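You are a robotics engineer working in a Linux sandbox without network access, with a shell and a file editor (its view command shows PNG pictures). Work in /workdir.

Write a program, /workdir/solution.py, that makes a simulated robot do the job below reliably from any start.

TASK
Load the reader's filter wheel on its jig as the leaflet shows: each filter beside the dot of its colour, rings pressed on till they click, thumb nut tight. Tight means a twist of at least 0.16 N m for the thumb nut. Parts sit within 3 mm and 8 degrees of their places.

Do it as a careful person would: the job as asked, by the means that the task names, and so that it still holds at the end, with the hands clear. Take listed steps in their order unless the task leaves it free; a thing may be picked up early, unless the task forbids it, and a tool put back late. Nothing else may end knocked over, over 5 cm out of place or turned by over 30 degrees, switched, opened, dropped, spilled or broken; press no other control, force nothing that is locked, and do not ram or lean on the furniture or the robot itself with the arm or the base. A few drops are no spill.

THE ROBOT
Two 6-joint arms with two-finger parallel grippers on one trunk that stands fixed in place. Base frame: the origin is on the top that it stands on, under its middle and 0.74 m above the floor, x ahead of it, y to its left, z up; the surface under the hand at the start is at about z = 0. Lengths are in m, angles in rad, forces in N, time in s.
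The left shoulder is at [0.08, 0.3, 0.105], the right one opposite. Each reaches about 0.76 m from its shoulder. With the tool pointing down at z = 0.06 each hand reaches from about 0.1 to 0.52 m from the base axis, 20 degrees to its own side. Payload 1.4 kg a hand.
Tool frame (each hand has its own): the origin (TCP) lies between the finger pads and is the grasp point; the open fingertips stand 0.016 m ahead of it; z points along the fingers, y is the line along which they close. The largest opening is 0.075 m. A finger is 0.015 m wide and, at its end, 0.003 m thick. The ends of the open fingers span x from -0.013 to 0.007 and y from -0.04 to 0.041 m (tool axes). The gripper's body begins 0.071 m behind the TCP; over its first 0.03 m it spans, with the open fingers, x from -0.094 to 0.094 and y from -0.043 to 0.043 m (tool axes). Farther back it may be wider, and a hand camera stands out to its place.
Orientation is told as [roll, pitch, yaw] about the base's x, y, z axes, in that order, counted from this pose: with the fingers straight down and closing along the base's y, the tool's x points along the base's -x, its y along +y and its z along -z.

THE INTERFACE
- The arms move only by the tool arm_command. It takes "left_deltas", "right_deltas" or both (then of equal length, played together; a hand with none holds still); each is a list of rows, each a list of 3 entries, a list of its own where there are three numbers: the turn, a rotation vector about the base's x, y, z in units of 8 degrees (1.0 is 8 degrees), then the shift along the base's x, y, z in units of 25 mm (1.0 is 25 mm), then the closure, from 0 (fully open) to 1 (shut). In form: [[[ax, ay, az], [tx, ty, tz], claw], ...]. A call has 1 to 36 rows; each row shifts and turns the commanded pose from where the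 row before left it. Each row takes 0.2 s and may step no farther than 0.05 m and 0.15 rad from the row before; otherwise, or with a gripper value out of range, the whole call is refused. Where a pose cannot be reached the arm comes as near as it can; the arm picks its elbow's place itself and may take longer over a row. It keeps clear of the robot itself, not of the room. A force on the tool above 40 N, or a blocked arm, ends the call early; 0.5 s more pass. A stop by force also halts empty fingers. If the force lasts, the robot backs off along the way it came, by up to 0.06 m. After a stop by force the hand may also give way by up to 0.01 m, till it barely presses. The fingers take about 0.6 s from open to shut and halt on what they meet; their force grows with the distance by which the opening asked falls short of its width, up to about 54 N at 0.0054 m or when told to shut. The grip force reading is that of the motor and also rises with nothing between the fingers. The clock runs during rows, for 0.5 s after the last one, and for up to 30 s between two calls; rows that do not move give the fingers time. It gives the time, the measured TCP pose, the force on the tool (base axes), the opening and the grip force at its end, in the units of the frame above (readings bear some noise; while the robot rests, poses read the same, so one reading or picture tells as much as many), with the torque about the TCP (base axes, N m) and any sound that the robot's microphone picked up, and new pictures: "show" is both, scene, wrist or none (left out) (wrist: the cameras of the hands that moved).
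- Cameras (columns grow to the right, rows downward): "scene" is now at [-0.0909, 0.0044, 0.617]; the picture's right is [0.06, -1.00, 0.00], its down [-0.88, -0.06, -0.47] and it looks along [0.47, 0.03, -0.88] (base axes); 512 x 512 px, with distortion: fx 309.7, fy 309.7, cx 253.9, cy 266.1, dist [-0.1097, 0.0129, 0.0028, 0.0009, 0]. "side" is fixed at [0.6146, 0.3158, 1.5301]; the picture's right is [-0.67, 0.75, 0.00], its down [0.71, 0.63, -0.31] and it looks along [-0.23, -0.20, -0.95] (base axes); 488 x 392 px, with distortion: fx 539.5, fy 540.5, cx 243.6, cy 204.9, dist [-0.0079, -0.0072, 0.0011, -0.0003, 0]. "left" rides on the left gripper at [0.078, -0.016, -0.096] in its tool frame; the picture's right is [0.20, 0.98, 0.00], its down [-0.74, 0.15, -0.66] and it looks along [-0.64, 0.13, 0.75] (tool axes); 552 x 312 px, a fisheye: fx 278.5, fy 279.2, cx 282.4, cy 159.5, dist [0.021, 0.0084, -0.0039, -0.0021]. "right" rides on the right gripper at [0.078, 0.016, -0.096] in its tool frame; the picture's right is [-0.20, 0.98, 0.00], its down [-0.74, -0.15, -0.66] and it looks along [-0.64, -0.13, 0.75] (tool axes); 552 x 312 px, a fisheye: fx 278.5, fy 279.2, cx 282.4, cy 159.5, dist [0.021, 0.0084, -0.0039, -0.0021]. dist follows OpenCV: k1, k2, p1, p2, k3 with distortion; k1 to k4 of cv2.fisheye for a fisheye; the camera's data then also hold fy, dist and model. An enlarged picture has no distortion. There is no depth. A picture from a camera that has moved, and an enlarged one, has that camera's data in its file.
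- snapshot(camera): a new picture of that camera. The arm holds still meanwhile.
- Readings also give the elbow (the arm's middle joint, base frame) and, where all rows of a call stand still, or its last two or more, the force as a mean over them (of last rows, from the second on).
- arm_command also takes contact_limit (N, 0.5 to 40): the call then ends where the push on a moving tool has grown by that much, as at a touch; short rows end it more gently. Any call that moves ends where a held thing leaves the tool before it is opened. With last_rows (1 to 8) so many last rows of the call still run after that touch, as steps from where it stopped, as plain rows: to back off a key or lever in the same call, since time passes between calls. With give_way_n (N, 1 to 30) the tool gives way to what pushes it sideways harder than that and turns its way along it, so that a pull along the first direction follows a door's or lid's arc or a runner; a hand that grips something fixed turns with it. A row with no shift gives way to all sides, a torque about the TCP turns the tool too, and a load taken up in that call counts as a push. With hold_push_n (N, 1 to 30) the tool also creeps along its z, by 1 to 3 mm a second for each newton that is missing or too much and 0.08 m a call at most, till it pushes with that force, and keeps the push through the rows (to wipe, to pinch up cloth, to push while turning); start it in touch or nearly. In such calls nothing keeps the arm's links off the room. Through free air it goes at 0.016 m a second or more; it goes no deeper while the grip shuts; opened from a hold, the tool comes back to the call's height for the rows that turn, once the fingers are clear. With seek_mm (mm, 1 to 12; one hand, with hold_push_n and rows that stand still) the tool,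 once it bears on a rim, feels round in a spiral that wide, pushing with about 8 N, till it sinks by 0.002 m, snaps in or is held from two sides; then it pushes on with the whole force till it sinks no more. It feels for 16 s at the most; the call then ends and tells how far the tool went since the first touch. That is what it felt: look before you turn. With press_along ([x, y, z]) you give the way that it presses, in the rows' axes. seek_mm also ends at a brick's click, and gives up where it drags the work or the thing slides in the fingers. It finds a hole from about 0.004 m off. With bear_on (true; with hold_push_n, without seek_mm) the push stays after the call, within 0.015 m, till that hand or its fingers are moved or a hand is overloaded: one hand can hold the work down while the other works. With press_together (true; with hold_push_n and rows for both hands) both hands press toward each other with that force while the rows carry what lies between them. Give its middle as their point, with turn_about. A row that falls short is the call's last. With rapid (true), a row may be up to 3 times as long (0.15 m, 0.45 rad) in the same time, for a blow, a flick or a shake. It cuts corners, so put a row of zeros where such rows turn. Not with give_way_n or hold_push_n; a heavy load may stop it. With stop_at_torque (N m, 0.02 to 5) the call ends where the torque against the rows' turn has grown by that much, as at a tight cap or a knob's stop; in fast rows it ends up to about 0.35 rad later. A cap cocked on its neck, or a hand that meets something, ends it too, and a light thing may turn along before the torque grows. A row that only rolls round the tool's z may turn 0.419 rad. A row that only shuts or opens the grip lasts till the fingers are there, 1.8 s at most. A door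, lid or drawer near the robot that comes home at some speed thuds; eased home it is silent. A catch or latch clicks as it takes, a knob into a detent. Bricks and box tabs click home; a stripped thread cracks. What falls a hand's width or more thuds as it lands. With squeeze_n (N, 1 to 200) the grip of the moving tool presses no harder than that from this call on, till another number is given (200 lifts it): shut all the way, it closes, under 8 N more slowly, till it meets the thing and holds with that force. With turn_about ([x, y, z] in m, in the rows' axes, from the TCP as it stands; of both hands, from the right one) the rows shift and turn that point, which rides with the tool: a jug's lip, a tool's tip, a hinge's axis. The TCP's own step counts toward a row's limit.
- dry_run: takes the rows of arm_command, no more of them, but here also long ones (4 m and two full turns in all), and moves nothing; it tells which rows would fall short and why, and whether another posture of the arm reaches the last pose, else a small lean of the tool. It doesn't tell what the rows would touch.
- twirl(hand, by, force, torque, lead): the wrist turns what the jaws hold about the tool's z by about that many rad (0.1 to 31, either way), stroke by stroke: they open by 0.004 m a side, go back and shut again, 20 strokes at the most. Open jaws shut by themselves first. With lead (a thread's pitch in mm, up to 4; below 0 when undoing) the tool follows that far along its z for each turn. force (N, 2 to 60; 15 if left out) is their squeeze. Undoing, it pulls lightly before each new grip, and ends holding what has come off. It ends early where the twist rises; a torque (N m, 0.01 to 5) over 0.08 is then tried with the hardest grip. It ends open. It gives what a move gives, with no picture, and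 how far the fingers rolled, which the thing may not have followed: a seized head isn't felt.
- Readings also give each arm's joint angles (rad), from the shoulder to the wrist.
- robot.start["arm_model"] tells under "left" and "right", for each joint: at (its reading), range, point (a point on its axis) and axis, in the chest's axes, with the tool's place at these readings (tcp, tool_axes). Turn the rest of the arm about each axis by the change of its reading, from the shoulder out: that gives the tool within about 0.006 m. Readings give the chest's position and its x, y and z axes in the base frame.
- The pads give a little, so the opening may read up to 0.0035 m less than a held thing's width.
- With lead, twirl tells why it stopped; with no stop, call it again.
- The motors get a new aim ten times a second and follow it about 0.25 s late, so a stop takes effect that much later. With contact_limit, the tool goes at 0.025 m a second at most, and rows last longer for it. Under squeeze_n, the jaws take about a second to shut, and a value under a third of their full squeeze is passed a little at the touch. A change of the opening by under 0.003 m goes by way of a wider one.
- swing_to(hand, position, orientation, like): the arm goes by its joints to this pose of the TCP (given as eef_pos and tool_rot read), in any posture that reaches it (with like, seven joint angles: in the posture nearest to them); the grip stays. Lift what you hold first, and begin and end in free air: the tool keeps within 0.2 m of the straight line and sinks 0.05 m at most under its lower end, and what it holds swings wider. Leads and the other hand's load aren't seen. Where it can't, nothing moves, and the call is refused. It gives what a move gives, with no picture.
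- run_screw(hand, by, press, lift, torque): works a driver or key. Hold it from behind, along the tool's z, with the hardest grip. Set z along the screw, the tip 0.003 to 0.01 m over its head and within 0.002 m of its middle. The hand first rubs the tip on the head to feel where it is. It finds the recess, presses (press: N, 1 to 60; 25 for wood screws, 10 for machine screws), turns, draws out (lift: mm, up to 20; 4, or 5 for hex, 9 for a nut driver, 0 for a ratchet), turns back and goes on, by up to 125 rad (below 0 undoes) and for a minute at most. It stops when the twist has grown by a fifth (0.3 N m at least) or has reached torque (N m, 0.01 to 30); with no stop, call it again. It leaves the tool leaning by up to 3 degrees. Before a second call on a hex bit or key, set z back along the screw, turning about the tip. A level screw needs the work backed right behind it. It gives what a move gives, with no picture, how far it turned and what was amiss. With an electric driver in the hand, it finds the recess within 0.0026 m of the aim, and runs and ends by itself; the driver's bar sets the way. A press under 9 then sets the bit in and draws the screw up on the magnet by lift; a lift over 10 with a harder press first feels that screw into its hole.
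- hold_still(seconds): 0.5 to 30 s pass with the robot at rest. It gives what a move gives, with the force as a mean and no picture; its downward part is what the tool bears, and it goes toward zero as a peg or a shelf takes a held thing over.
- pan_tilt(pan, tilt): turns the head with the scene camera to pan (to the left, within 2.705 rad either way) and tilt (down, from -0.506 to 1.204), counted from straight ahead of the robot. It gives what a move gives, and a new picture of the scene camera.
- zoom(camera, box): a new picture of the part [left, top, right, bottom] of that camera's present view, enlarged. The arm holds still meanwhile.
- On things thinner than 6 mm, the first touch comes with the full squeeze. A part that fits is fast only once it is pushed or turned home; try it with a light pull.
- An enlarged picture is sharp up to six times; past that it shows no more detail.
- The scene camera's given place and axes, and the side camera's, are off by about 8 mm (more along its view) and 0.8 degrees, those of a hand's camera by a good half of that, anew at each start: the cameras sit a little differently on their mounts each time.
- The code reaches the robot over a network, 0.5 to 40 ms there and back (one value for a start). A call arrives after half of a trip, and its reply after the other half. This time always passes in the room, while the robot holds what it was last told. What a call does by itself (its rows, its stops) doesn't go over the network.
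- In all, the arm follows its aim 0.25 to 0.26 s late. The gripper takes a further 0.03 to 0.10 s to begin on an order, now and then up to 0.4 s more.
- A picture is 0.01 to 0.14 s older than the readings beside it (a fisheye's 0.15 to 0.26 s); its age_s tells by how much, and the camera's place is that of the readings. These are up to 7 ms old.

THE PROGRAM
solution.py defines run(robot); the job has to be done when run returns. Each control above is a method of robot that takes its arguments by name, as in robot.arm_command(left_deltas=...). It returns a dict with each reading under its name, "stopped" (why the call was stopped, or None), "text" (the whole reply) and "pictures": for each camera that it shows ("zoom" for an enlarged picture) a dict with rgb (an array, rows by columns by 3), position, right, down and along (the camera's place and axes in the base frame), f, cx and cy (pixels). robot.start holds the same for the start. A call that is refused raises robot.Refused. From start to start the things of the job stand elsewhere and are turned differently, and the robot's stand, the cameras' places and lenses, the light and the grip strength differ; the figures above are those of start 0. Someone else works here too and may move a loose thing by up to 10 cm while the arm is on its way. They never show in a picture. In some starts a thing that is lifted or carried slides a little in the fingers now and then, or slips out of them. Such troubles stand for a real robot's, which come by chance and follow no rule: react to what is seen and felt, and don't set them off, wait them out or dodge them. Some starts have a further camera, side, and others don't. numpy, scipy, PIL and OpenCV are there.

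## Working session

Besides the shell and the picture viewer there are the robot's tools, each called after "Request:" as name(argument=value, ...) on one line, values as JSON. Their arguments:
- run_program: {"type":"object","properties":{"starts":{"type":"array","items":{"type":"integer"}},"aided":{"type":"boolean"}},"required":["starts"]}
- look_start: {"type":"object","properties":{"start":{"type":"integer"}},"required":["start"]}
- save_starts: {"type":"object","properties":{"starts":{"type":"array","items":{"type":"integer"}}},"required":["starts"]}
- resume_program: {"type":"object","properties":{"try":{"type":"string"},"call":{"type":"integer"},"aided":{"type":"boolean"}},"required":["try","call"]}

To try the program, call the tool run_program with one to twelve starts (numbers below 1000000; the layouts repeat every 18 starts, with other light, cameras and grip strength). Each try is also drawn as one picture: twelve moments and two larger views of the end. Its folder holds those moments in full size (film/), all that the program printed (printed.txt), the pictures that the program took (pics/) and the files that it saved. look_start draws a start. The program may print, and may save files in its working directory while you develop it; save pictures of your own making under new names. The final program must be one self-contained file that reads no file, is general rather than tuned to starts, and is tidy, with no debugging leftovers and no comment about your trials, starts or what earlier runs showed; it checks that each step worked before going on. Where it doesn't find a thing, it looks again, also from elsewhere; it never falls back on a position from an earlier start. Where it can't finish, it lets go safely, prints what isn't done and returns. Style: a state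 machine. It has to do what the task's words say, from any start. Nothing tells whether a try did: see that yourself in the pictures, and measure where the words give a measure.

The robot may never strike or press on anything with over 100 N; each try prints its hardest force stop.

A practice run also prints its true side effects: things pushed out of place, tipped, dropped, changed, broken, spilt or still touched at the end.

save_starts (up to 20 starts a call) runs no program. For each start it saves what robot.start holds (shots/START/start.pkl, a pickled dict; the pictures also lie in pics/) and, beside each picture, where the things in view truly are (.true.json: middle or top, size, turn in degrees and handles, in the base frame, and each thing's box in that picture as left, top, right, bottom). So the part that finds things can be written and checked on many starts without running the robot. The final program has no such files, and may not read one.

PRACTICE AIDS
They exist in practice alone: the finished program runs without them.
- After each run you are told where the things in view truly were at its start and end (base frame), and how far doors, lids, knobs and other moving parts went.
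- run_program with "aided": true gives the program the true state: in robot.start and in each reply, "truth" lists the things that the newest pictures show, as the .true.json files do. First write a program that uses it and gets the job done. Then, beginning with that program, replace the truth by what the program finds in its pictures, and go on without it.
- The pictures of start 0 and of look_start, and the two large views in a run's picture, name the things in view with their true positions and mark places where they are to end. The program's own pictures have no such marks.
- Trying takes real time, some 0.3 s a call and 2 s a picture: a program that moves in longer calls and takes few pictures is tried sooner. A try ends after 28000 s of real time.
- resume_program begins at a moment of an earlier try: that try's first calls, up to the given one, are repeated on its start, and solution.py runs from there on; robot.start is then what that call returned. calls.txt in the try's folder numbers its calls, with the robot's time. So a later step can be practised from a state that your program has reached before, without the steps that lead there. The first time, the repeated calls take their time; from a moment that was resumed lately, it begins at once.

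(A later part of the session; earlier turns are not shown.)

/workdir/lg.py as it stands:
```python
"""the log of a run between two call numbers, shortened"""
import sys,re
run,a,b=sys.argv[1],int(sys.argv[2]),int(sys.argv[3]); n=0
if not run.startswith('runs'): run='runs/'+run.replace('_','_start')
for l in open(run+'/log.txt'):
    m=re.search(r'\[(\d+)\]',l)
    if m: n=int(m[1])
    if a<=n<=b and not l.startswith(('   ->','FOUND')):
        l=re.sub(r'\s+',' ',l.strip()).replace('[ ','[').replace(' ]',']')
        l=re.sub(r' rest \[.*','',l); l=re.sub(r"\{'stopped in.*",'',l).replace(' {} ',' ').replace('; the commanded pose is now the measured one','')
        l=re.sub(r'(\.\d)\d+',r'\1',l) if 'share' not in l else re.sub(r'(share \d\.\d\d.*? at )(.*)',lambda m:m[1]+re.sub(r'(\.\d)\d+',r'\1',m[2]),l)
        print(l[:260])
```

View /workdir/runs/045_start22/film.png

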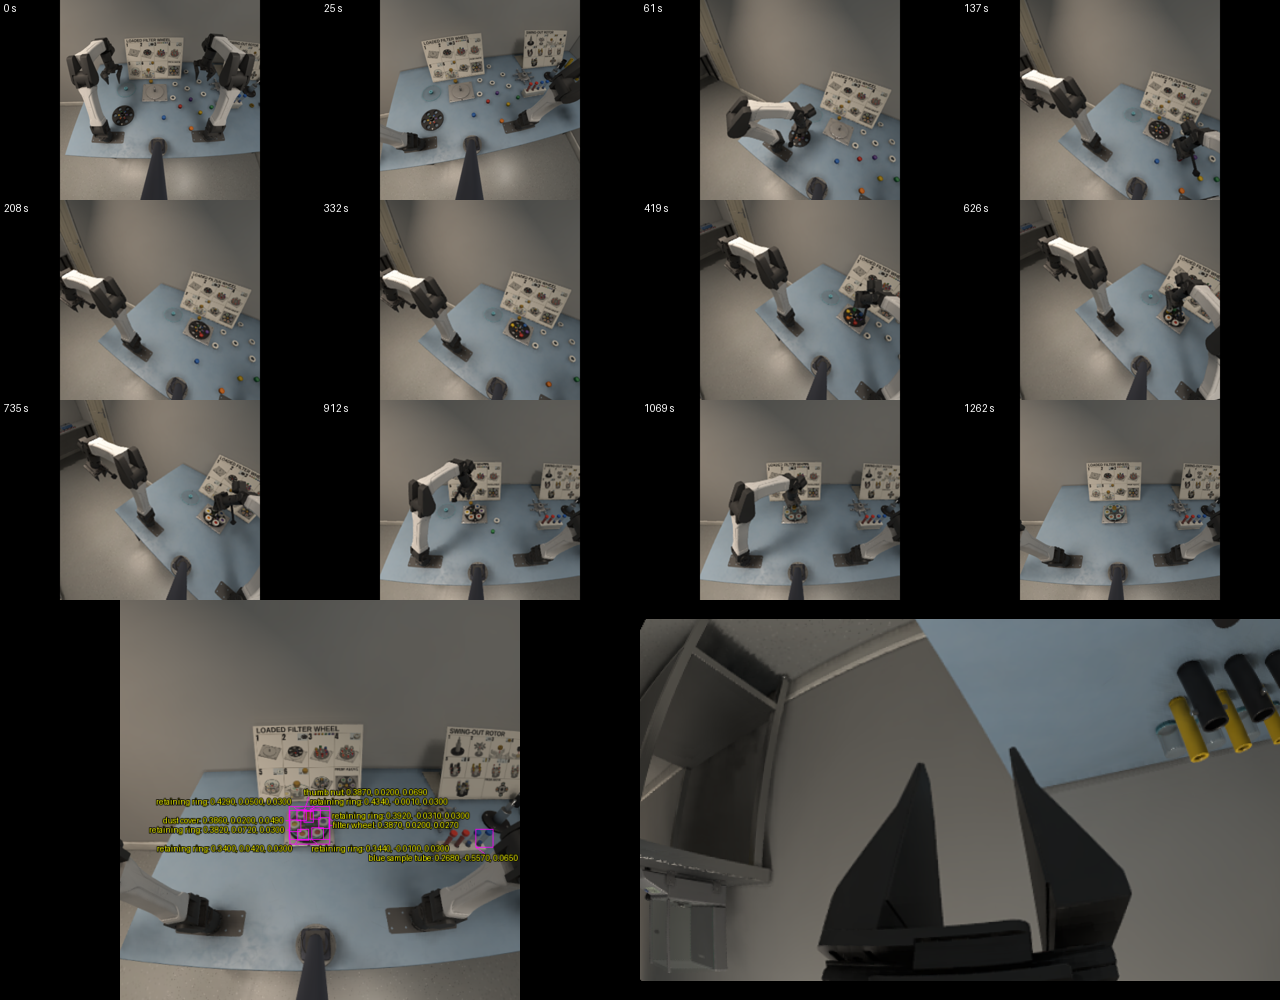

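```bash
cd /workdir; python3 lg.py 045_22 297 390 | cut -c1-200
```

```text
[297] match wheel share 0.80 n 90 at [386.6 20.1 15.0] d [-0.0 0.2 -0.] [-0.7 0.4 0.1]
[297] match ring share 0.86 n 157 at [387.1 71.7 22.9] d [0.1 -0.1 -0.] [-0.0 0. 0.1]
OFFSET [-0.0 0.0 0.0]
=== [297] CHOOSE
PLAN ring at pocket 4 <- ring [602.3 -245.9 -0.0] right cost 2.0 tilt 36 pick 60 put 70 cpu 1.2
=== [297] APPROACH ring at pocket 4
[298] t=645.0 right rows 31 at [572.4 -295.9 90.2] yaw 60 lean 36.0 open 51.5 lag 0.9 0.3 F [3.9 -1.5 0.8] M [-0.0, 0.0, 0.0]
[299] match ring share 0.83 n 176 at [602.4 -245.0 0.7] d [-0.0 -0.4 -1.0] [0.1 0.9 0.7]
[299] match ring share 0.84 n 176 at [602.2 -245.7 0.0] d [-0.1 -0.2 0.3] [-0.0 0.0 -0.0]
[300] t=648.4 right rows 12 at [598.1 -252.9 48.2] yaw 60 lean 36.1 open 51.5 lag 0.8 0.2 F [3.5 -0.1 -0.3] M [0.0, 0.0, 0.0]
[301] match ring share 0.60 n 121 at [601.5 -245.1 0.6] d [0.2 -0.1 -0.0] [-0.6 0.6 0.6]
[301] match ring share 0.60 n 121 at [601.5 -245.1 0.6] d [0.2 -0.1 -0.0] [-0.6 0.6 0.6]
=== [301] GRIP ring at pocket 4
[302] t=650.5 right rows 6 at [598.9 -252.5 22.4] yaw 60 lean 36.1 open 51.5 lag 1.7 0.3 F [-3. -0.1 0.1] M [0.0, 0.0, -0.0]
[303] t=651.6 right rows 2 at [598.8 -251.2 22.4] yaw 60 lean 36.2 open 36.7 lag 1.2 0.2 F [3.8 -0.8 1.3] M [-0.0, 0.1, -0.0]
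[304] t=653.4 right rows 6 at [599.1 -249.3 51.4] yaw 60 lean 36.3 open 36.7 lag 1.2 0.2 F [-3.2 -0.4 0.4] M [-0.0, -0.0, -0.0]
[305] match ring share 0.60 n 89 at [602.1 -244.1 29.2] d [0.1 -0.3 0.1] [-0.2 -0.3 0.1]
[305] match ring share 0.60 n 89 at [602.1 -244.1 29.2] d [0.1 -0.3 0.1] [-0.2 -0.2 0.1]
=== [305] CARRY ring at pocket 4
[306] t=660.3 right rows 29 at [430.7 40.3 75.4] yaw 70 lean 35.5 open 36.7 lag 1.7 0.4 F [0.7 1.5 1.1] M [-0.0, 0.0, 0.0]
=== [306] ALIGN ring at pocket 4
[307] match ring share 0.67 n 97 at [433.3 45.6 52.8] d [0.0 0.0 -0.0] [0.1 0.5 -0.2]
[307] match wheel share 0.77 n 92 at [387.1 19.8 14.8] d [-0.1 0.1 0.1] [-0.2 0.0 -0.0]
OFF True [1.1 -1.0 30.7] lean 0.5 held [8.2 0.0 21.5]
[308] t=663.4 right rows 10 at [430.4 40.6 61.5] yaw 70 lean 35.7 open 36.7 lag 0.7 0.2 F [-1.8 -1.4 0.1] M [0.0, 0.0, 0.0]
[309] match ring share 0.63 n 91 at [432.2 46.6 39.0] d [0.0 -0.1 0.0] [0.0 0.4 -0.2]
[309] match ring share 0.64 n 93 at [432.2 46.6 39.0] d [0.0 -0.1 0.0] [0.0 0.4 -0.1]
[309] match wheel share 0.73 n 86 at [387.1 19.8 15.] d [0.0 -0.0 0.0] [-0.2 0.0 0.1]
OFF True [0.1 0.1 16.5] lean 0.4 held [8.2 0.0 21.5]
OFFSET [0.1 0.1 16.5]
=== [309] INSERT ring at pocket 4
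[310] t=665.8 right rows 6 at [430.6 40.1 51.8] yaw 70 lean 35.6 open 36.7 lag 0.3 0.2 F [0.2 -0.1 1.3] M [0.0, -0.0, -0.0]
[311] t=667.3 right rows 5 at [430.9 40.4 47.6] yaw 70 lean 35.9 open 36.7 lag 3.7 0.2 F [1.8 0.7 6.5] M [-0.1, 0.0, -0.0]
[312] match ring share 0.69 n 91 at [432.6 45.8 25.4] d [-0.0 0.0 -0.0] [-0.1 -0.3 0.0]
[312] match wheel share 0.68 n 53 at [387.7 19.1 14.0] d [0.1 -0.1 0.0] [0.3 -0.6 -0.8]
OFF True [0.2 0.7 3.4] lean 0.4 held [8.2 0.0 21.5]
OFFSET [0.2 0.7 3.4]
=== [312] PRESS ring at pocket 4
[313] t=670.0 right rows 8 {'press_along': [0, 0, -1], 'hold_push_n': 8} at [430.1 42.7 48.1] yaw 70 lean 36.0 open 36.7 lag 0.0 0.0 F [-1.5 -1.5 6.2] M [-0.1, 0.1, -0.0]
[314] t=686.8 right rows 8 {'press_along': [0, 0, -1], 'hold_push_n': 18, 'seek_mm': 6} at [426.0 42.7 46.7] yaw 70 lean 39.5 open 36.7 lag 0.0 0.0 F [-1.2 -6.8 13.3] M [-0.1, 0.1, 0.0] {'the right to
[315] t=688.5 right rows 6 at [420.6 41.9 50.4] yaw 70 lean 38.1 open 36.7 lag 11.2 1.7 F [2.8 -0.7 0.1] M [0.0, -0.0, 0.0]
=== [315] ALIGN ring at pocket 4
[316] match ring share 0.67 n 84 at [423.5 47.0 28.5] d [-1.4 0.9 -0.3] [-0.5 -0.9 0.1]
[316] match wheel share 0.75 n 57 at [384.4 21.7 15.0] d [0.3 -0.1 0.3] [-2.9 1.9 0.1]
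OFF True [-5.2 -0.2 5.5] lean 3.8 held [8.2 0.0 21.5]
[317] t=691.6 right rows 11 at [424.1 36.8 57.8] yaw 70 lean 34.9 open 36.7 lag 8.7 2.1 F [1. -0.6 2.2] M [0.0, -0.0, 0.0]
[318] match ring share 0.69 n 99 at [423.3 43.2 35.6] d [-1.5 0.9 -0.1] [-0.4 -0.7 0.1]
[318] match wheel share 0.76 n 82 at [386.3 20.3 14.5] d [0.0 -0.0 0.2] [-1.0 0.5 -0.3]
OFF True [-7.5 -2.6 13.1] lean 2.4 held [8.2 0.0 21.5]
[319] t=694.7 right rows 10 at [425.0 38.3 58.9] yaw 70 lean 34.8 open 36.7 lag 6.3 1.7 F [1.4 0.9 1.3] M [0.0, 0.0, 0.0]
[320] match ring share 0.69 n 98 at [425.6 43.2 36.6] d [-1.5 0.9 -0.1] [-0.4 -0.7 0.1]
[320] match wheel share 0.80 n 95 at [387.8 19.9 15.1] d [0.0 -0.0 0.1] [0.4 0.1 0.2]
OFF True [-6.6 -2.2 13.6] lean 2.0 held [8.2 0.0 21.5]
[321] t=697.7 right rows 10 at [428.2 40.3 59.7] yaw 70 lean 35.5 open 36.7 lag 2.6 0.5 F [-0.6 -0.6 -0.1] M [-0.0, 0.0, -0.0]
[322] match ring share 0.67 n 96 at [429.7 45.9 37.3] d [-1.4 0.8 -0.1] [-0.1 0.0 -0.1]
[322] match wheel share 0.71 n 82 at [387.7 19.8 15.0] d [-0.0 -0.0 0.1] [0.3 0.0 0.1]
OFF True [-2.7 -0.1 14.7] lean 0.9 held [8.2 0.0 21.5]
[323] t=700.7 right rows 10 at [429.2 40.9 60.5] yaw 70 lean 35.5 open 36.7 lag 1.4 0.5 F [1.1 0.1 -0.1] M [-0.0, 0.0, 0.0]
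[324] match ring share 0.68 n 98 at [430.6 46.4 38.1] d [-1.4 0.8 -0.1] [-0.2 -0.1 -0.0]
[324] match wheel share 0.68 n 80 at [387.3 19.8 15.1] d [-0.0 0.0 0.0] [-0.0 0.0 0.2]
OFF True [-1.3 0.3 15.4] lean 0.8 held [8.2 0.0 21.5]
OFFSET [-1.3 0.3 15.4]
=== [324] INSERT ring at pocket 4
[325] t=703.1 right rows 6 at [428.8 40.1 51.2] yaw 70 lean 35.6 open 36.7 lag 1.4 0.3 F [-0.1 -0.4 0.6] M [-0.0, 0.0, 0.0]
[326] t=704.6 right rows 5 at [430.2 40.3 47.3] yaw 70 lean 35.7 open 36.7 lag 2.7 0.2 F [0.1 -2.3 5.6] M [-0.0, 0.0, 0.0]
[327] match ring share 0.75 n 97 at [431.6 45.2 25.1] d [-1.5 0.9 -0.2] [-0.4 -0.7 0.1]
[327] match wheel share 0.73 n 59 at [387.1 19.9 13.9] d [-0.0 -0.1 0.1] [-0.2 0.1 -0.9]
OFF True [0. -0.2 3.2] lean 0.6 held [8.2 0.0 21.5]
OFFSET [0. -0.2 3.2]
=== [327] PRESS ring at pocket 4
[328] t=707.3 right rows 8 {'press_along': [0, 0, -1], 'hold_push_n': 8} at [429.5 41.3 47.8] yaw 70 lean 36.0 open 36.7 lag 0.0 0.0 F [-0.7 -3.2 9.5] M [-0.0, 0.0, -0.0]
[329] t=724.0 right rows 8 {'press_along': [0, 0, -1], 'hold_push_n': 18, 'seek_mm': 6} at [427.2 42.2 46.0] yaw 69 lean 37.6 open 36.7 lag 0.0 0.0 F [-2.8 -7.6 11.7] M [-0.0, -0.0, -0.0] {'the right 
[330] t=725.7 right rows 6 at [423.9 43.1 52.2] yaw 70 lean 36.8 open 36.7 lag 8.8 0.8 F [-0.1 -1.8 0.7] M [0.0, -0.1, -0.0]
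=== [330] ALIGN ring at pocket 4
[331] match ring share 0.74 n 99 at [426.5 48.9 29.8] d [-1.4 1.0 -0.3] [-0.1 0.0 -0.1]
[331] match wheel share 0.56 n 52 at [385.8 21.0 15.4] d [0.1 -0.4 0.7] [-1.5 1.2 0.5]
[331] match wheel share 0.74 n 64 at [385.7 21.6 15.2] d [0.4 -0.1 1.9] [-1.6 1.8 0.3]
OFF True [-3.2 -0.0 6.8] lean 1.7 held [8.2 0.0 21.5]
[332] t=729.3 right rows 11 at [424.6 38.4 59.1] yaw 70 lean 34.9 open 36.7 lag 7.3 2.0 F [0.8 -0.6 1.2] M [-0.0, 0.0, 0.0]
[333] match ring share 0.66 n 95 at [424.2 44.4 36.9] d [-1.6 0.9 -0.1] [-0.4 -0.7 0.2]
[333] match wheel share 0.76 n 88 at [387.1 19.8 14.7] d [-0.0 0.0 0.7] [-0.2 -0.0 -0.1]
OFF True [-7.3 -1.2 14.3] lean 2.3 held [8.2 0.0 21.5]
[334] t=732.3 right rows 10 at [429.1 39.5 60.2] yaw 70 lean 35.7 open 36.7 lag 1.8 0.6 F [0.1 0. 0.6] M [0.0, 0.0, -0.0]
[335] match ring share 0.66 n 95 at [430.5 45.3 37.8] d [-1.5 0.8 -0.1] [-0.1 0.0 -0.1]
[335] match wheel share 0.73 n 83 at [388.1 19.5 14.9] d [-0.0 -0.0 0.2] [0.7 -0.3 0.0]
OFF True [-2.1 -0.5 15.2] lean 0.9 held [8.2 0.0 21.5]
[336] t=735.4 right rows 10 at [429.5 40.0 59.0] yaw 70 lean 35.6 open 36.7 lag 2.2 0.7 F [1.5 1.7 0.9] M [-0.0, 0.0, 0.0]
[337] match ring share 0.66 n 94 at [431.1 45.6 36.5] d [-1.5 0.8 -0.1] [-0.1 0.1 -0.1]
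[337] match wheel share 0.70 n 76 at [387.1 20.4 15.2] d [-0.0 -0.0 0.3] [-0.2 0.6 0.3]
OFF True [-0.7 -1.1 13.8] lean 1.0 held [8.2 0.0 21.5]
[338] t=738.4 right rows 10 at [429.8 41.5 61.6] yaw 70 lean 35.8 open 36.7 lag 1.7 0.2 F [0.1 0.1 1.3] M [-0.0, 0.0, 0.0]
[339] match ring share 0.66 n 95 at [431.2 47.3 39.3] d [-1.5 0.9 -0.2] [-0.2 -0.1 -0.0]
[339] match wheel share 0.71 n 83 at [387.0 20.1 14.6] d [-0.1 -0.0 0.2] [-0.3 0.3 -0.2]
OFF True [-0.4 0.9 16.9] lean 0.3 held [8.2 0.0 21.5]
OFFSET [-0.4 0.9 16.9]
=== [339] INSERT ring at pocket 4
[340] t=740.6 right rows 6 at [429.2 40.0 52.3] yaw 70 lean 35.8 open 36.7 lag 1.5 0.1 F [0.8 0.4 1.2] M [0.0, 0.0, -0.0]
[341] t=742.1 right rows 5 at [430.0 40.1 48.1] yaw 70 lean 36.1 open 36.7 lag 4.2 0.3 F [1.9 0.1 8.1] M [-0.0, 0.0, -0.0]
[342] match ring share 0.76 n 99 at [431.5 45.2 25.9] d [-1.6 1.0 -0.2] [-0.4 -0.6 0.0]
[342] match wheel share 0.71 n 57 at [387.1 19.3 14.3] d [-0.2 -0.2 0.2] [-0.2 -0.4 -0.5]
OFF True [-0.0 0.1 3.6] lean 0.4 held [8.2 0.0 21.5]
OFFSET [-0.0 0.1 3.6]
=== [342] PRESS ring at pocket 4
[343] t=744.8 right rows 8 {'press_along': [0, 0, -1], 'hold_push_n': 8} at [429.3 41.5 48.2] yaw 71 lean 36.3 open 36.7 lag 0.0 0.0 F [0.8 -0.2 9.5] M [-0.1, 0.0, -0.0]
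[344] t=761.5 right rows 8 {'press_along': [0, 0, -1], 'hold_push_n': 18, 'seek_mm': 6} at [426.2 43.5 46.0] yaw 70 lean 37.3 open 36.8 lag 0.0 0.0 F [-2.6 -9.5 14.1] M [0.0, -0.0, 0.0] {'the right to
[345] t=763.2 right rows 6 at [423.4 45.2 52.1] yaw 70 lean 36.5 open 36.8 lag 8.8 0.8 F [0.9 -1.2 1.] M [-0.0, -0.0, -0.0]
=== [345] SET_DOWN ring at pocket 4
[346] t=765.4 right rows 8 at [414.6 45.1 70.2] yaw 71 lean 35.7 open 36.8 lag 9.3 2.2 F [2. 0.6 -0.9] M [-0.0, -0.0, -0.0]
HALT slant 36 (array([320., -140., 0.]), 'cost 0.3 yaw 30 tilt 36 pitch 0')
[348] t=781.4 right rows 42 at [312.7 -140.2 53.2] yaw 31 lean 36.5 open 36.8 lag 3.7 0.8 F [0.5 -0.5 1.1] M [0.0, 0.0, 0.0]
[349] match ring share 0.60 n 88 at [317.9 -137.3 31.0] d [-0.6 1.7 -0.2] [-0.3 -0.0 0.0]
[349] match ring share 0.61 n 89 at [317.9 -137.3 31.0] d [-0.6 1.7 -0.1] [-0.2 -0.0 0.0]
[350] t=783.6 right rows 5 at [313.1 -142.7 28.4] yaw 30 lean 36.2 open 36.8 lag 1.7 0.6 F [0.3 0.5 1.2] M [0.0, 0.0, -0.0]
[351] t=785.2 right rows 5 at [316.0 -140.7 23.8] yaw 30 lean 37.0 open 36.8 lag 4.1 1.0 F [0.4 -0.1 1.9] M [-0.0, 0.0, 0.0]
[352] t=786.5 right rows 4 at [315.2 -139.3 24.4] yaw 31 lean 37.0 open 36.8 lag 1.7 0.3 F [0.2 -0.1 -2.] M [0.0, -0.0, 0.0]
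[353] t=787.6 right rows 2 at [315.0 -139.0 24.8] yaw 31 lean 37.3 open 51.8 lag 1.7 0.4 F [-1. -0.2 -0.3] M [-0.0, 0.0, 0.0]
[354] t=789.4 right rows 6 at [315.6 -138.5 54.3] yaw 31 lean 37.5 open 51.8 lag 1.7 0.3 F [0.6 0.9 -0.7] M [0.0, -0.0, 0.0]
=== [354] REVIEW ring at pocket 4
[356] t=800.0 right rows 46 at [-5.2 -661.3 213.5] yaw -99 lean 30.5 open 51.8 lag 4.9 0.6 F [-0.2 2.2 -2.1] M [-0.0, 0.0, 0.0]
[358] match wheel share 0.50 n 131 at [387.1 19.7 14.7] d [0. -0.0 -0.] [-0.2 -0.0 -0.1]
[358] match wheel share 0.50 n 132 at [385.6 19.8 16.4] d [-0.1 0.0 0.5] [-1.7 -0. 1.5]
[358] match filter share 0.72 n 84 at [428.9 48.7 15.2] d [-1.2 -11.3 -0.2] [-3.2 2.7 -2.1]
[359] t=808.9 left rows 31 at [360.9 298.2 209.3] yaw 0 lean 30.0 open 44.6 lag 1.8 0.2 F [0.6 -0.2 0.8] M [0.0, -0.0, -0.0]
[360] t=815.3 right rows 29 at [359.7 -299.1 209.7] yaw 0 lean 30.1 open 51.8 lag 0.5 0.3 F [1.4 -0.2 -1.1] M [0.0, -0.0, 0.0]
[361] match wheel share 0.50 n 127 at [387.1 19.7 14.7] d [0.0 -0.0 0.0] [-0.1 -0.0 -0.0]
[361] match wheel share 0.49 n 126 at [385.6 19.8 16.4] d [-0.1 0.0 0.2] [-1.6 0.0 1.6]
[361] match filter share 0.86 n 100 at [430.8 49.8 19.8] d [3.1 -13.8 1.1] [1.8 1.0 4.7]
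[361] SURPRISE 27 [3.5 -17.8 1.1] [4.3 1.3 3.4]
[362] t=822.2 right rows 29 at [-3.2 -665.3 209.6] yaw -100 lean 29.9 open 51.8 lag 0.9 0.1 F [-0.2 -0.5 1.4] M [0.0, -0.0, -0.0]
[363] t=825.6 left rows 14 at [332.4 112.3 168.5] yaw -34 lean 20.1 open 44.6 lag 1.6 0.4 F [0.9 -0.4 0.4] M [0.0, 0.0, 0.0]
[364] match wheel share 0.46 n 95 at [384.8 20.7 15.2] d [0.0 0.2 -0.0] [-2.3 0.9 0.4]
[364] match wheel share 0.46 n 98 at [384.3 21.1 16.1] d [0.0 0.5 0.1] [-2.9 1.3 1.3]
[364] match filter share 0.98 n 124 at [434.9 49.3 22.6] d [2.2 -17.9 0.6] [3.4 -0.5 3.8]
[364] SURPRISE 27 [2.1 -18.2 0.5] [3.6 -0.6 3.7]
=== [364] COMB
[366] t=835.4 left rows 40 at [-6.6 665.6 211.5] yaw 100 lean 29.9 open 44.6 lag 2.3 0.2 F [0.2 0.7 0.7] M [-0.0, 0.0, -0.0]
[367] comb filter at [433.3 49.6 10.] cpu 8.0 ('green filter', array([420.5, 50.5, 38.3]), 'lean 36 az -153')
=== [367] CHOOSE
PLAN green filter at pocket 4 <- green filter [425.2 52.9 31.3] right lean 36 cost 0.7 tilt 32 pick 30 put None cpu 8.6
=== [367] APPROACH green filter at pocket 4
[369] t=863.3 right rows 49 at [376.4 25.4 122.2] yaw 30 lean 31.9 open 37.9 lag 0.7 0.2 F [0.3 -0.9 0.6] M [0.0, 0.0, -0.0]
[370] match filter share 0.98 n 114 at [435.6 50.3 21.2] d [-10.0 -5.4 -8.3] [10.3 -2.6 -10.0]
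[370] match nut share 0.88 n 112 at [487.3 50.0 -0.2] d [-0.0 0.1 -0.0] [-0.5 -0.0 -0.2]
[370] match filter share 0.99 n 118 at [435.6 50.6 21.6] d [-0.4 -0.1 -0.4] [0.4 0.1 -0.4]
[371] t=867.1 right rows 13 at [423.5 46.0 69.1] yaw 30 lean 31.9 open 37.9 lag 1.2 0.1 F [1.2 0.2 0.6] M [0.0, -0.0, 0.0]
[372] match filter share 0.81 n 93 at [433.8 49.5 24.1] d [0.2 -1.0 0.1] [-1.5 -1.0 2.3]
=== [372] GRIP green filter at pocket 4
[373] t=869.2 right rows 6 at [423.1 45.8 43.0] yaw 30 lean 32.0 open 37.9 lag 0.6 0.1 F [0. 0.3 0.3] M [0.0, 0.0, -0.0]
[374] t=870.3 right rows 2 at [422.1 45.4 43.4] yaw 30 lean 31.8 open 24.0 lag 1.3 0.4 F [-2.6 -2. 5.3] M [0.0, 0.0, -0.0]
[375] t=872.1 right rows 6 at [421.6 44.3 69.5] yaw 30 lean 31.7 open 23.9 lag 2.7 0.1 F [0.8 0.5 -1.1] M [0.0, -0.0, 0.0]
[376] match filter share 0.70 n 79 at [432.8 52.2 47.1] d [5.0 -0.1 6.2] [-0.2 1.5 -1.4]
[376] SURPRISE 30 [5.0 -0.1 6.3] [-0.2 1.5 -1.4]
=== [376] SET_DOWN green filter at pocket 4
[377] t=873.6 right rows 3 at [420.5 45.2 69.5] yaw 30 lean 31.7 open 23.9 lag 0.7 0.1 F [2.4 1.8 0.2] M [0.0, -0.0, -0.0]
HALT slant -7 (array([240., -100., 0.]), 'cost 0.3 yaw 50 tilt -8 pitch 0')
[378] t=883.3 right rows 22 at [241.9 -97.4 56.7] yaw 50 lean 7.9 open 23.8 lag 1.8 0.2 F [-0.1 -1. 1.] M [-0.0, 0.0, 0.0]
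[379] match filter share 0.77 n 87 at [239.1 -100.0 30.5] d [1.6 1.3 0.7] [0.1 -0.1 -0.1]
[380] t=885.2 right rows 5 at [242.1 -97.2 34.4] yaw 50 lean 7.9 open 23.8 lag 1.9 0.2 F [0.2 0.3 0.5] M [0.0, 0.0, -0.0]
[381] t=886.9 right rows 6 at [242.9 -97.9 27.1] yaw 50 lean 8.0 open 23.7 lag 3.0 0.1 F [1. 2.2 7.9] M [0.0, -0.0, 0.0]
[382] t=888.3 right rows 4 at [242.6 -97.9 27.6] yaw 50 lean 7.9 open 23.7 lag 0.6 0.1 F [-1.1 -0.6 0.2] M [0.0, -0.0, -0.0]
[383] t=889.4 right rows 2 at [242.7 -97.9 27.7] yaw 50 lean 7.9 open 37.6 lag 0.7 0.2 F [-0.7 -0.9 -0.4] M [0.0, 0.0, 0.0]
[384] t=891.1 right rows 6 at [242.8 -97.2 54.1] yaw 50 lean 8.0 open 37.6 lag 1.8 0.1 F [0.8 0.8 -1.5] M [0.0, -0.0, 0.0]
=== [384] CHOOSE
PLAN green filter at pocket 4 <- green filter [239.8 -100.1 0.] left cost 0.8 tilt 12 pick -70 put -40 cpu 2.3
=== [384] APPROACH green filter at pocket 4
[386] t=903.8 right rows 44 at [-2.9 -664.5 207.9] yaw -100 lean 29.9 open 37.6 lag 2.2 0.4 F [0.1 0.4 -1.5] M [0.0, 0.0, -0.0]
[388] t=916.0 left rows 55 at [231.7 -82.1 96.1] yaw -70 lean 11.5 open 37.8 lag 1.6 0.5 F [0.9 -1.8 1.1] M [0.0, -0.0, 0.0]
[389] match filter share 0.88 n 137 at [239.5 -99.9 -0.4] d [0.0 0.0 0.] [-0.2 0.2 -0.4]
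[389] match filter share 0.87 n 135 at [239.5 -100.0 -0.2] d [0.0 -0.0 0.] [0.0 -0.1 -0.2]
[390] t=919.7 left rows 13 at [238.5 -95.8 52.4] yaw -70 lean 12.0 open 37.8 lag 1.9 0.1 F [0.8 -2.1 1.] M [0.0, 0.0, -0.0]
```

```bash
cd /workdir; python3 lg.py 045_22 390 470 | cut -c1-170 | grep -v "match filter\|match ring"; grep -n "SURPRISE" runs/045_start*/log.txt | wc -l
```

```text
[390] t=919.7 left rows 13 at [238.5 -95.8 52.4] yaw -70 lean 12.0 open 37.8 lag 1.9 0.1 F [0.8 -2.1 1.] M [0.0, 0.0, -0.0]
=== [391] GRIP green filter at pocket 4
[392] t=921.9 left rows 6 at [238.1 -96.2 27.5] yaw -70 lean 12.1 open 37.8 lag 1.7 0.2 F [0.2 0.1 1.3] M [0.0, 0.0, 0.0]
[393] t=923.0 left rows 2 at [237.5 -97.3 26.8] yaw -70 lean 12.1 open 23.1 lag 0.6 0.1 F [0.6 3. -0.6] M [0.0, 0.0, 0.0]
[394] t=924.8 left rows 6 at [237.7 -97.3 53.5] yaw -70 lean 12.1 open 23.1 lag 1.7 0.1 F [0.5 -0.4 -1.4] M [-0.0, -0.0, 0.0]
=== [395] CARRY green filter at pocket 4
[396] t=931.0 left rows 26 at [427.8 47.1 74.0] yaw -40 lean 12.3 open 23.1 lag 1.3 0.3 F [1.8 -0.2 0.5] M [0.0, 0.0, 0.0]
=== [396] ALIGN green filter at pocket 4
[397] match wheel share 0.37 n 61 at [386.7 20.1 15.9] d [-0.1 0.4 0.2] [-0.3 0.3 1.1]
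[397] match wheel share 0.39 n 65 at [386.6 20.1 16.0] d [-0.1 0.6 1.6] [-0.4 0.3 1.2]
[397] match wheel share 0.74 n 124 at [387.1 19.7 15.5] d [0.0 0.1 4.8] [-0.0 -0.0 0.7]
OFF True [0.9 -4.2 28.9] lean 0.7 held [2.2 0.0 27.0]
[398] t=935.4 left rows 11 at [429.3 49.0 56.] yaw -40 lean 12.7 open 23.1 lag 0.5 0.3 F [0.2 -0.1 1.] M [-0.0, 0.0, 0.0]
[399] match wheel share 0.70 n 87 at [386.0 19.7 14.7] d [-0.5 0.2 0.2] [-1.1 -0.0 -0.0]
OFF True [1.1 0.2 12.] lean 0.1 held [2.2 0.0 27.0]
[400] t=938.3 left rows 9 at [429.2 49.6 54.7] yaw -40 lean 12.3 open 23.1 lag 1.7 0.5 F [1.2 -1.1 0.6] M [0.0, 0.0, -0.0]
[401] match wheel share 0.76 n 94 at [387.3 19.7 15.0] d [0.1 -0.0 0.1] [0.1 -0.0 0.2]
OFF True [-0.1 1.4 10.0] lean 0.5 held [2.2 0.0 27.0]
[402] t=941.2 left rows 9 at [429.1 49.1 56.8] yaw -40 lean 12.5 open 23.1 lag 1.1 0.2 F [0.6 0.2 1.2] M [-0.0, 0.0, 0.0]
[403] match wheel share 0.72 n 93 at [387.0 19.8 14.8] d [-0.1 -0.0 0.1] [-0.1 -0.0 -0.0]
OFF True [-0.0 0.6 12.4] lean 0.4 held [2.2 0.0 27.0]
OFFSET [-0.0 0.6 12.4]
=== [403] INSERT green filter at pocket 4
[404] t=943.6 left rows 7 at [429.6 48.6 44.1] yaw -40 lean 12.5 open 23.1 lag 0.7 0.1 F [0.7 0.5 3.2] M [0.0, 0.0, 0.0]
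[405] match wheel share 0.80 n 87 at [387.6 19.9 14.7] d [0.2 0.1 0.0] [0.5 0.1 -0.1]
OFF True [-0.0 0.0 -0.2] lean 0.2 held [2.2 0.0 27.0]
OFFSET [-0.0 0.0 -0.2]
=== [405] RELEASE green filter at pocket 4
[406] t=945.2 left rows 2 at [428.4 48.2 43.7] yaw -40 lean 12.6 open 31.1 lag 0.3 0.1 F [0.1 -1.4 0.9] M [-0.0, 0.0, 0.0]
[407] t=947.0 left rows 6 at [428.2 45.7 72.0] yaw -40 lean 12.7 open 31.1 lag 2.6 0.1 F [-0.9 1.1 -0.6] M [0.0, 0.0, -0.0]
[408] match wheel share 0.79 n 104 at [386.7 19.3 15.6] d [0.1 -0.0 0.0] [-0.4 -0.4 0.8]
OFFSET [-0.1 0.0 -0.0]
=== [408] CHOOSE
PLAN ring at pocket 4 <- ring [320.4 -135.6 0.] left cost 0.9 tilt 16 pick -60 put -50 cpu 2.1
=== [408] APPROACH ring at pocket 4
[409] t=954.2 left rows 20 at [308.2 -114.0 91.9] yaw -60 lean 16.0 open 52.2 lag 0.7 0.2 F [2.6 -3. 1.3] M [-0.0, 0.0, -0.0]
[411] t=957.9 left rows 12 at [321.1 -134.7 47.2] yaw -60 lean 16.0 open 52.2 lag 3.1 0.1 F [1.6 -4.7 0.5] M [-0.0, -0.0, 0.0]
=== [412] GRIP ring at pocket 4
[413] t=960.1 left rows 6 at [320.1 -135.1 21.0] yaw -60 lean 15.9 open 52.2 lag 1.0 0.2 F [0.8 -1.6 1.5] M [0.0, 0.0, 0.0]
[414] t=962.1 left rows 2 at [319. -135.8 21.1] yaw -60 lean 16.1 open 37.8 lag 0.7 0.1 F [-1.5 2.2 -0.1] M [-0.0, -0.0, 0.0]
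[415] t=963.9 left rows 6 at [318.5 -137.4 48.1] yaw -60 lean 16.2 open 37.8 lag 1.4 0.1 F [0.4 -1.4 -0.5] M [0.0, -0.0, 0.0]
=== [416] CARRY ring at pocket 4
[417] t=970.0 left rows 23 at [427.1 49.1 72.3] yaw -50 lean 16.6 open 37.8 lag 1.4 0.2 F [2.5 -1.8 0.3] M [-0.0, 0.0, -0.0]
=== [417] ALIGN ring at pocket 4
[418] match wheel share 0.74 n 101 at [388.1 20.9 14.5] d [0.6 -0.3 1.] [1.0 1.0 -0.2]
OFF True [-1.3 -1.6 30.2] lean 0.6 held [0.3 0.1 20.0]
[419] t=973.1 left rows 10 at [428.6 49.9 57.7] yaw -50 lean 16.7 open 37.8 lag 0.2 0.4 F [0.4 1.1 0.9] M [0.0, 0.0, 0.0]
[420] match wheel share 0.74 n 92 at [386.0 19.5 14.5] d [0.0 -0.0 0.0] [-1.0 -0.3 -0.3]
OFF True [0.9 -0.1 16.1] lean 0.7 held [0.3 0.1 20.0]
OFFSET [0.9 -0.1 16.1]
=== [420] INSERT ring at pocket 4
[421] t=975.1 left rows 5 at [429.6 50.3 50.6] yaw -50 lean 16.8 open 37.8 lag 1.7 0.3 F [-1.3 0.8 -0.5] M [0.0, 0.0, -0.0]
[422] t=976.6 left rows 5 at [429.8 51.0 43.0] yaw -50 lean 16.7 open 37.8 lag 1.8 0.4 F [0.9 0.2 1.2] M [0.0, 0.0, -0.0]
[423] match wheel share 0.69 n 62 at [387.7 20.6 14.6] d [-0.1 -0.1 0.0] [0.5 0.7 -0.1]
OFF True [0.5 -0.1 1.3] lean 0.8 held [0.3 0.1 20.0]
OFFSET [0.5 -0.1 1.3]
=== [423] PRESS ring at pocket 4
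[424] t=979.2 left rows 8 {'press_along': [0, 0, -1], 'hold_push_n': 8} at [428.2 49.6 40.4] yaw -50 lean 16.7 open 37.8 lag 0.0 0.0 F [-3. 2. 8.] M [0.1, 0.0, 0.0] {'hea
=== [424] RELEASE ring at pocket 4
[425] t=980.2 left rows 2 at [428.1 49.0 38.8] yaw -50 lean 16.7 open 44.7 lag 1.8 0.4 F [-2.8 1.6 2.6] M [0.0, 0.1, 0.0]
[426] t=981.9 left rows 6 at [429.2 46.8 62.6] yaw -50 lean 16.6 open 44.7 lag 6.3 0.2 F [-0.3 -1.1 -1.8] M [-0.0, -0.0, -0.0]
[427] match wheel share 0.75 n 71 at [386.5 18.9 15.3] d [0.1 -0.0 -0.0] [-0.5 -0.8 0.5]
OFFSET [-0.0 -0.1 -0.0]
=== [427] CHOOSE
PLAN cover <- cover [423.8 238.0 0.0] left cost 0.7 tilt 12 pick -10 put -40 cpu 2.0
=== [427] APPROACH cover
[428] t=988.4 left rows 17 at [404.7 242.0 94.3] yaw -10 lean 12.4 open 40.7 lag 2.0 0.3 F [0.6 -0.7 1.1] M [0.0, 0.0, -0.0]
[429] match cover share 0.94 n 186 at [426.1 235.8 -0.2] d [-0.3 0.0 -0.1] [2.3 -2.2 -0.2]
[430] t=992.0 left rows 13 at [420.5 239.2 52.2] yaw -10 lean 12.1 open 40.7 lag 1.8 0.2 F [-2.1 0.5 0.] M [-0.0, 0.0, -0.0]
[431] match cover share 0.97 n 184 at [425.2 239.4 -0.3] d [-0.0 0.0 0.3] [1.2 1.4 -0.3]
=== [431] GRIP cover
[432] t=994.0 left rows 6 at [419.9 237.8 23.0] yaw -10 lean 12.2 open 40.7 lag 1.3 0.3 F [-0.1 0.2 0.7] M [0.0, 0.0, 0.0]
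[433] t=995.1 left rows 2 at [419.7 237.4 22.7] yaw -10 lean 12.2 open 27.2 lag 0.8 0.3 F [0. 1. 1.9] M [0.0, 0.0, -0.0]
[434] t=996.9 left rows 6 at [420.0 236.7 50.3] yaw -10 lean 12.1 open 27.2 lag 0.5 0.2 F [-1.1 -0.2 -1.8] M [-0.0, 0.0, 0.0]
[435] match cover share 0.97 n 154 at [424.4 236.0 27.2] d [-0.1 0.0 0.0] [0.3 -0.1 -0.3]
=== [435] CARRY cover
[436] t=1002.7 left rows 24 at [383.7 21.6 97.0] yaw -40 lean 12.0 open 27.2 lag 0.9 0.1 F [-0.4 0.6 -0.3] M [0.0, -0.0, 0.0]
=== [436] ALIGN cover
[437] match cover share 0.89 n 141 at [387.6 19.3 73.9] d [0.0 0.0 0.] [0.0 -0.0 -0.]
[437] match wheel share 0.61 n 89 at [387.1 17.3 15.4] d [-0.2 -0.0 0.2] [0.0 -2.5 0.5]
[437] match wheel share 0.62 n 92 at [387.6 17.1 14.6] d [0.3 -0.3 0.5] [0.5 -2.6 -0.2]
OFF True [0.4 1.7 32.9] lean 0.4 held [0.4 -0.0 23.5]
[438] t=1006.0 left rows 9 at [384.5 23.6 89.4] yaw -40 lean 11.8 open 27.2 lag 1.6 0.3 F [0.9 -2.2 0.3] M [0.0, -0.0, 0.0]
[439] match cover share 0.89 n 141 at [387.8 20.7 66.3] d [0.0 0.0 0.0] [0.0 -0.0 -0.0]
[439] match wheel share 0.61 n 90 at [387.4 19.7 15.1] d [0.0 -0.1 0.0] [0.3 -0.1 0.2]
[439] match wheel share 0.68 n 101 at [388.0 19.5 14.2] d [0.5 -0.4 0.4] [0.9 -0.3 -0.6]
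OFF True [0.2 1.0 25.6] lean 0.4 held [0.4 -0.0 23.5]
[440] t=1009.2 left rows 9 at [383.7 23.5 90.7] yaw -40 lean 11.5 open 27.2 lag 1.0 0.5 F [2.1 -1.6 0.3] M [-0.0, 0.0, -0.0]
[441] match cover share 0.88 n 139 at [386.9 20.7 67.5] d [0.0 0.0 -0.0] [0.0 -0.0 -0.]
[441] match wheel share 0.64 n 98 at [387.2 19.6 15.0] d [0.0 -0.0 0.0] [0.1 -0.1 0.1]
[441] match wheel share 0.72 n 108 at [387.7 19.4 14.2] d [0.4 -0.3 0.3] [0.6 -0.4 -0.6]
OFF True [-0.3 1.0 26.9] lean 0.7 held [0.4 -0.0 23.5]
[442] t=1012.6 left rows 9 at [384.1 24.8 90.2] yaw -40 lean 11.8 open 27.2 lag 2.3 0.3 F [2.9 -2. -0.9] M [0.0, -0.0, -0.0]
[443] match cover share 0.89 n 142 at [387.4 22.0 67.0] d [0.0 0.0 -0.0] [-0. -0.0 -0.0]
[443] match wheel share 0.67 n 99 at [387.2 20.0 15.0] d [0.0 -0.0 0.0] [0.1 0.1 0.1]
OFF True [0.0 2.1 26.4] lean 0.4 held [0.4 -0.0 23.5]
[444] t=1015.6 left rows 9 at [383.8 22.3 90.5] yaw -40 lean 12.2 open 27.2 lag 0.4 0.3 F [1.4 -1.6 0.2] M [0.0, -0.0, -0.0]
[445] match cover share 0.90 n 144 at [387.3 19.3 67.4] d [0.0 -0.0 -0.0] [-0. -0.0 -0.0]
[445] match wheel share 0.64 n 95 at [387.1 19.7 15.0] d [0.0 -0.0 0.0] [0.0 -0.1 0.1]
[445] match wheel share 0.67 n 99 at [387.8 19.5 14.0] d [0.4 -0.3 0.4] [0.7 -0.3 -0.8]
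OFF True [0.0 -0.3 26.8] lean 0.1 held [0.4 -0.0 23.5]
OFFSET [0.0 -0.3 26.8]
=== [445] INSERT cover
[446] t=1018.3 left rows 5 at [383.8 22.1 81.7] yaw -40 lean 12.4 open 27.2 lag 0.8 0.4 F [2.4 -1.1 0.4] M [0.0, 0.0, -0.0]
[447] t=1019.8 left rows 5 at [383.8 21.8 72.8] yaw -40 lean 12.5 open 27.2 lag 1.0 0.4 F [0.7 -0.1 0.3] M [0.0, 0.0, -0.0]
[448] t=1021.6 left rows 6 at [384.0 21.9 64.8] yaw -40 lean 12.5 open 27.2 lag 2.1 0.5 F [1.3 -0.2 0.4] M [0.0, 0.0, -0.0]
[449] match cover share 0.96 n 133 at [387.5 18.9 41.7] d [0.0 0.0 -0.0] [0.0 -0. -0.0]
[449] match wheel share 0.67 n 87 at [387.4 19.5 14.3] d [-0.1 0.2 -0.0] [0.3 -0.3 -0.6]
OFF True [-0.0 -0.7 1.8] lean 0.4 held [0.4 -0.0 23.5]
OFFSET [-0.0 -0.7 1.8]
=== [449] RELEASE cover
[450] t=1023.3 left rows 2 at [382.8 21.5 65.] yaw -40 lean 12.6 open 33.9 lag 1.6 0.5 F [0.3 -1.3 -0.7] M [0.0, -0.0, 0.0]
[451] t=1025.0 left rows 6 at [382.6 19.6 95.4] yaw -40 lean 12.8 open 33.9 lag 1.4 0.2 F [-0.9 0.6 -1.8] M [0.0, -0.0, 0.0]
[452] match wheel share 0.84 n 86 at [386.9 18.8 14.5] d [0.4 -0.3 0.1] [-0.1 -1. -0.3]
[452] match cover share 0.93 n 163 at [386.7 19.4 40.2] d [0.1 -0.4 -0.] [-0.5 -0.4 -0.3]
OFFSET [-0.3 -0.2 -0.2]
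=== [452] CHOOSE
PLAN nut <- nut [487.9 50.2 0.0] left cost 1.3 tilt 16 pick 0 put 10 cpu 1.7
=== [452] APPROACH nut
[453] t=1032.0 left rows 20 at [463.3 49.3 99.3] yaw 0 lean 16.2 open 42.7 lag 1.1 0.1 F [2.6 -1.8 1.3] M [0.0, 0.0, -0.0]
[454] match nut share 0.76 n 117 at [486.9 48.8 -1.2] d [0.0 0.3 0.0] [-0.9 -1.3 -1.2]
[454] match nut share 0.74 n 117 at [488.0 50.0 -0.2] d [0.0 0.1 0.1] [0.1 -0.1 -0.1]
[455] t=1035.5 left rows 12 at [484.6 49.4 58.2] yaw 0 lean 16.2 open 42.7 lag 2.3 0.2 F [0. -0.8 1.2] M [-0.0, 0.0, 0.0]
[456] match nut share 0.67 n 101 at [487.5 49.9 0.4] d [0.0 0.0 0.0] [-0.2 -0.2 0.4]
=== [456] GRIP nut
[457] t=1037.6 left rows 6 at [483.6 50.8 28.5] yaw 0 lean 16.0 open 42.7 lag 1.0 0.1 F [1. -0.8 -0.4] M [-0.0, 0.0, -0.0]
[458] t=1038.7 left rows 2 at [483.1 49.5 28.5] yaw -0 lean 16.0 open 28.6 lag 0.4 0.1 F [-3.8 2.3 -0.4] M [-0.0, -0.0, 0.0]
[459] t=1040.4 left rows 6 at [483. 46.4 55.8] yaw -0 lean 16.0 open 28.6 lag 2.2 0.1 F [-2.7 3.1 -1.8] M [-0.0, -0.0, 0.0]
[460] match nut share 0.82 n 82 at [487.7 46.7 27.] d [0.9 0.3 -0.5] [0.1 0.3 -0.3]
=== [460] CARRY nut
[461] t=1045.7 left rows 21 at [381.3 18.3 104.7] yaw 10 lean 15.7 open 28.6 lag 1.7 0.4 F [0.4 -0.9 0.1] M [-0.0, 0.0, -0.0]
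=== [461] ALIGN nut
[462] match nut share 0.93 n 87 at [386.2 19.9 75.7] d [0.1 0.6 -0.1] [-0.0 -0.1 -0.1]
[462] match wheel share 0.88 n 84 at [385.3 21.9 15.0] d [0.4 0.4 0.4] [-1.7 2.0 0.1]
OFF True [0.3 -1.3 18.3] lean 0.2 held [3.4 0.2 28.9]
[463] t=1048.7 left rows 10 at [381.2 19.1 95.1] yaw 10 lean 15.9 open 28.6 lag 2.0 0.2 F [1. -3.3 0.1] M [-0.0, 0.0, 0.0]
[464] match nut share 0.89 n 85 at [385.3 20.0 66.5] d [0.3 0.6 -0.2] [-0.4 -0.1 0.1]
[464] match wheel share 0.88 n 78 at [386.4 19.2 14.9] d [0.0 0.1 0.1] [-0.5 -0.6 -0.0]
OFF True [-1.0 0.9 8.8] lean 0.3 held [3.4 0.2 28.9]
[465] t=1051.5 left rows 9 at [383.0 18.8 97.5] yaw 10 lean 16.0 open 28.6 lag 1.5 0.1 F [0.3 -0.3 0.] M [-0.0, -0.0, 0.0]
[466] match nut share 0.86 n 82 at [386.9 19.3 69.0] d [0.2 0.7 -0.2] [-0.5 -0.2 0.2]
[466] match wheel share 0.92 n 82 at [386.5 19.6 14.6] d [0.0 0.1 0.1] [-0.5 -0.2 -0.3]
OFF True [0.5 -0.0 11.5] lean 0.1 held [3.4 0.2 28.9]
OFFSET [0.5 -0.0 11.5]
=== [466] START_NUT nut
[467] t=1054.0 left rows 5 at [384.1 19.7 92.3] yaw 10 lean 16.2 open 28.6 lag 2.5 0.3 F [2.8 -5.2 7.3] M [0.4, 0.2, 0.0]
[468] t=1058.7 left rows 21 {'stop_at_torque': 0.3, 'hold_push_n': 3, 'press_along': [0, 0, -1]} at [391.0 18.6 91.6] yaw -120 lean 17.0 open 28.6 lag 0.0 0.0 F [-1.8 1. 
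[469] t=1060.3 left rows 5 at [390.7 18.5 93.4] yaw -120 lean 16.8 open 28.6 lag 5.5 0.7 F [-3.7 2.1 -5.1] M [-0.4, -0.4, 0.0]
[470] t=1061.8 left rows 5 at [391.1 18.6 91.8] yaw -120 lean 16.9 open 28.6 lag 0.1 0.5 F [2.5 -3. 9.2] M [0.2, 0.2, 0.0]
8
```

```bash
cd /workdir; cat pic.py; python3 pic.py 045_22 500 198 297 307 309 312 364
```

```text
"""montage of the pictures of some calls of a run"""
from hooks import *
import sys
run='runs/'+sys.argv[1].replace('_','_start'); c=calls(run); size=int(sys.argv[2]); ims=[]
import re
first=int(re.search(r'\[(\d+)\]',open(run+'/log.txt').read())[1]); off=0
if 'RESUMED' in open(run+'/log.txt').read(200): off=int(re.search(r'RESUMED (\d+)',open(run+'/log.txt').read(200))[1])
if os.environ.get('OFF'): off=int(os.environ['OFF'])
for n in map(int,sys.argv[3:]):
    p=list(decode(c[n-off][2])['pictures'].values())[0]; im=p['rgb'][:,:,::-1]; s=size/max(im.shape[:2]); im=cv2.resize(im,None,fx=s,fy=s,interpolation=cv2.INTER_AREA)
    o=np.zeros((size,size,3),np.uint8); o[:im.shape[0],:im.shape[1]]=im[:size,:size]; cv2.putText(o,str(n),(4,20),0,.7,(0,255,255),2); ims.append(o)
cols=max(1,min(len(ims),1560//size)); ims+=[ims[0]*0]*(-len(ims)%cols)
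cv2.imwrite('tmp/a.png',np.vstack([np.hstack(ims[i:i+cols]) for i in range(0,len(ims),cols)]))
```

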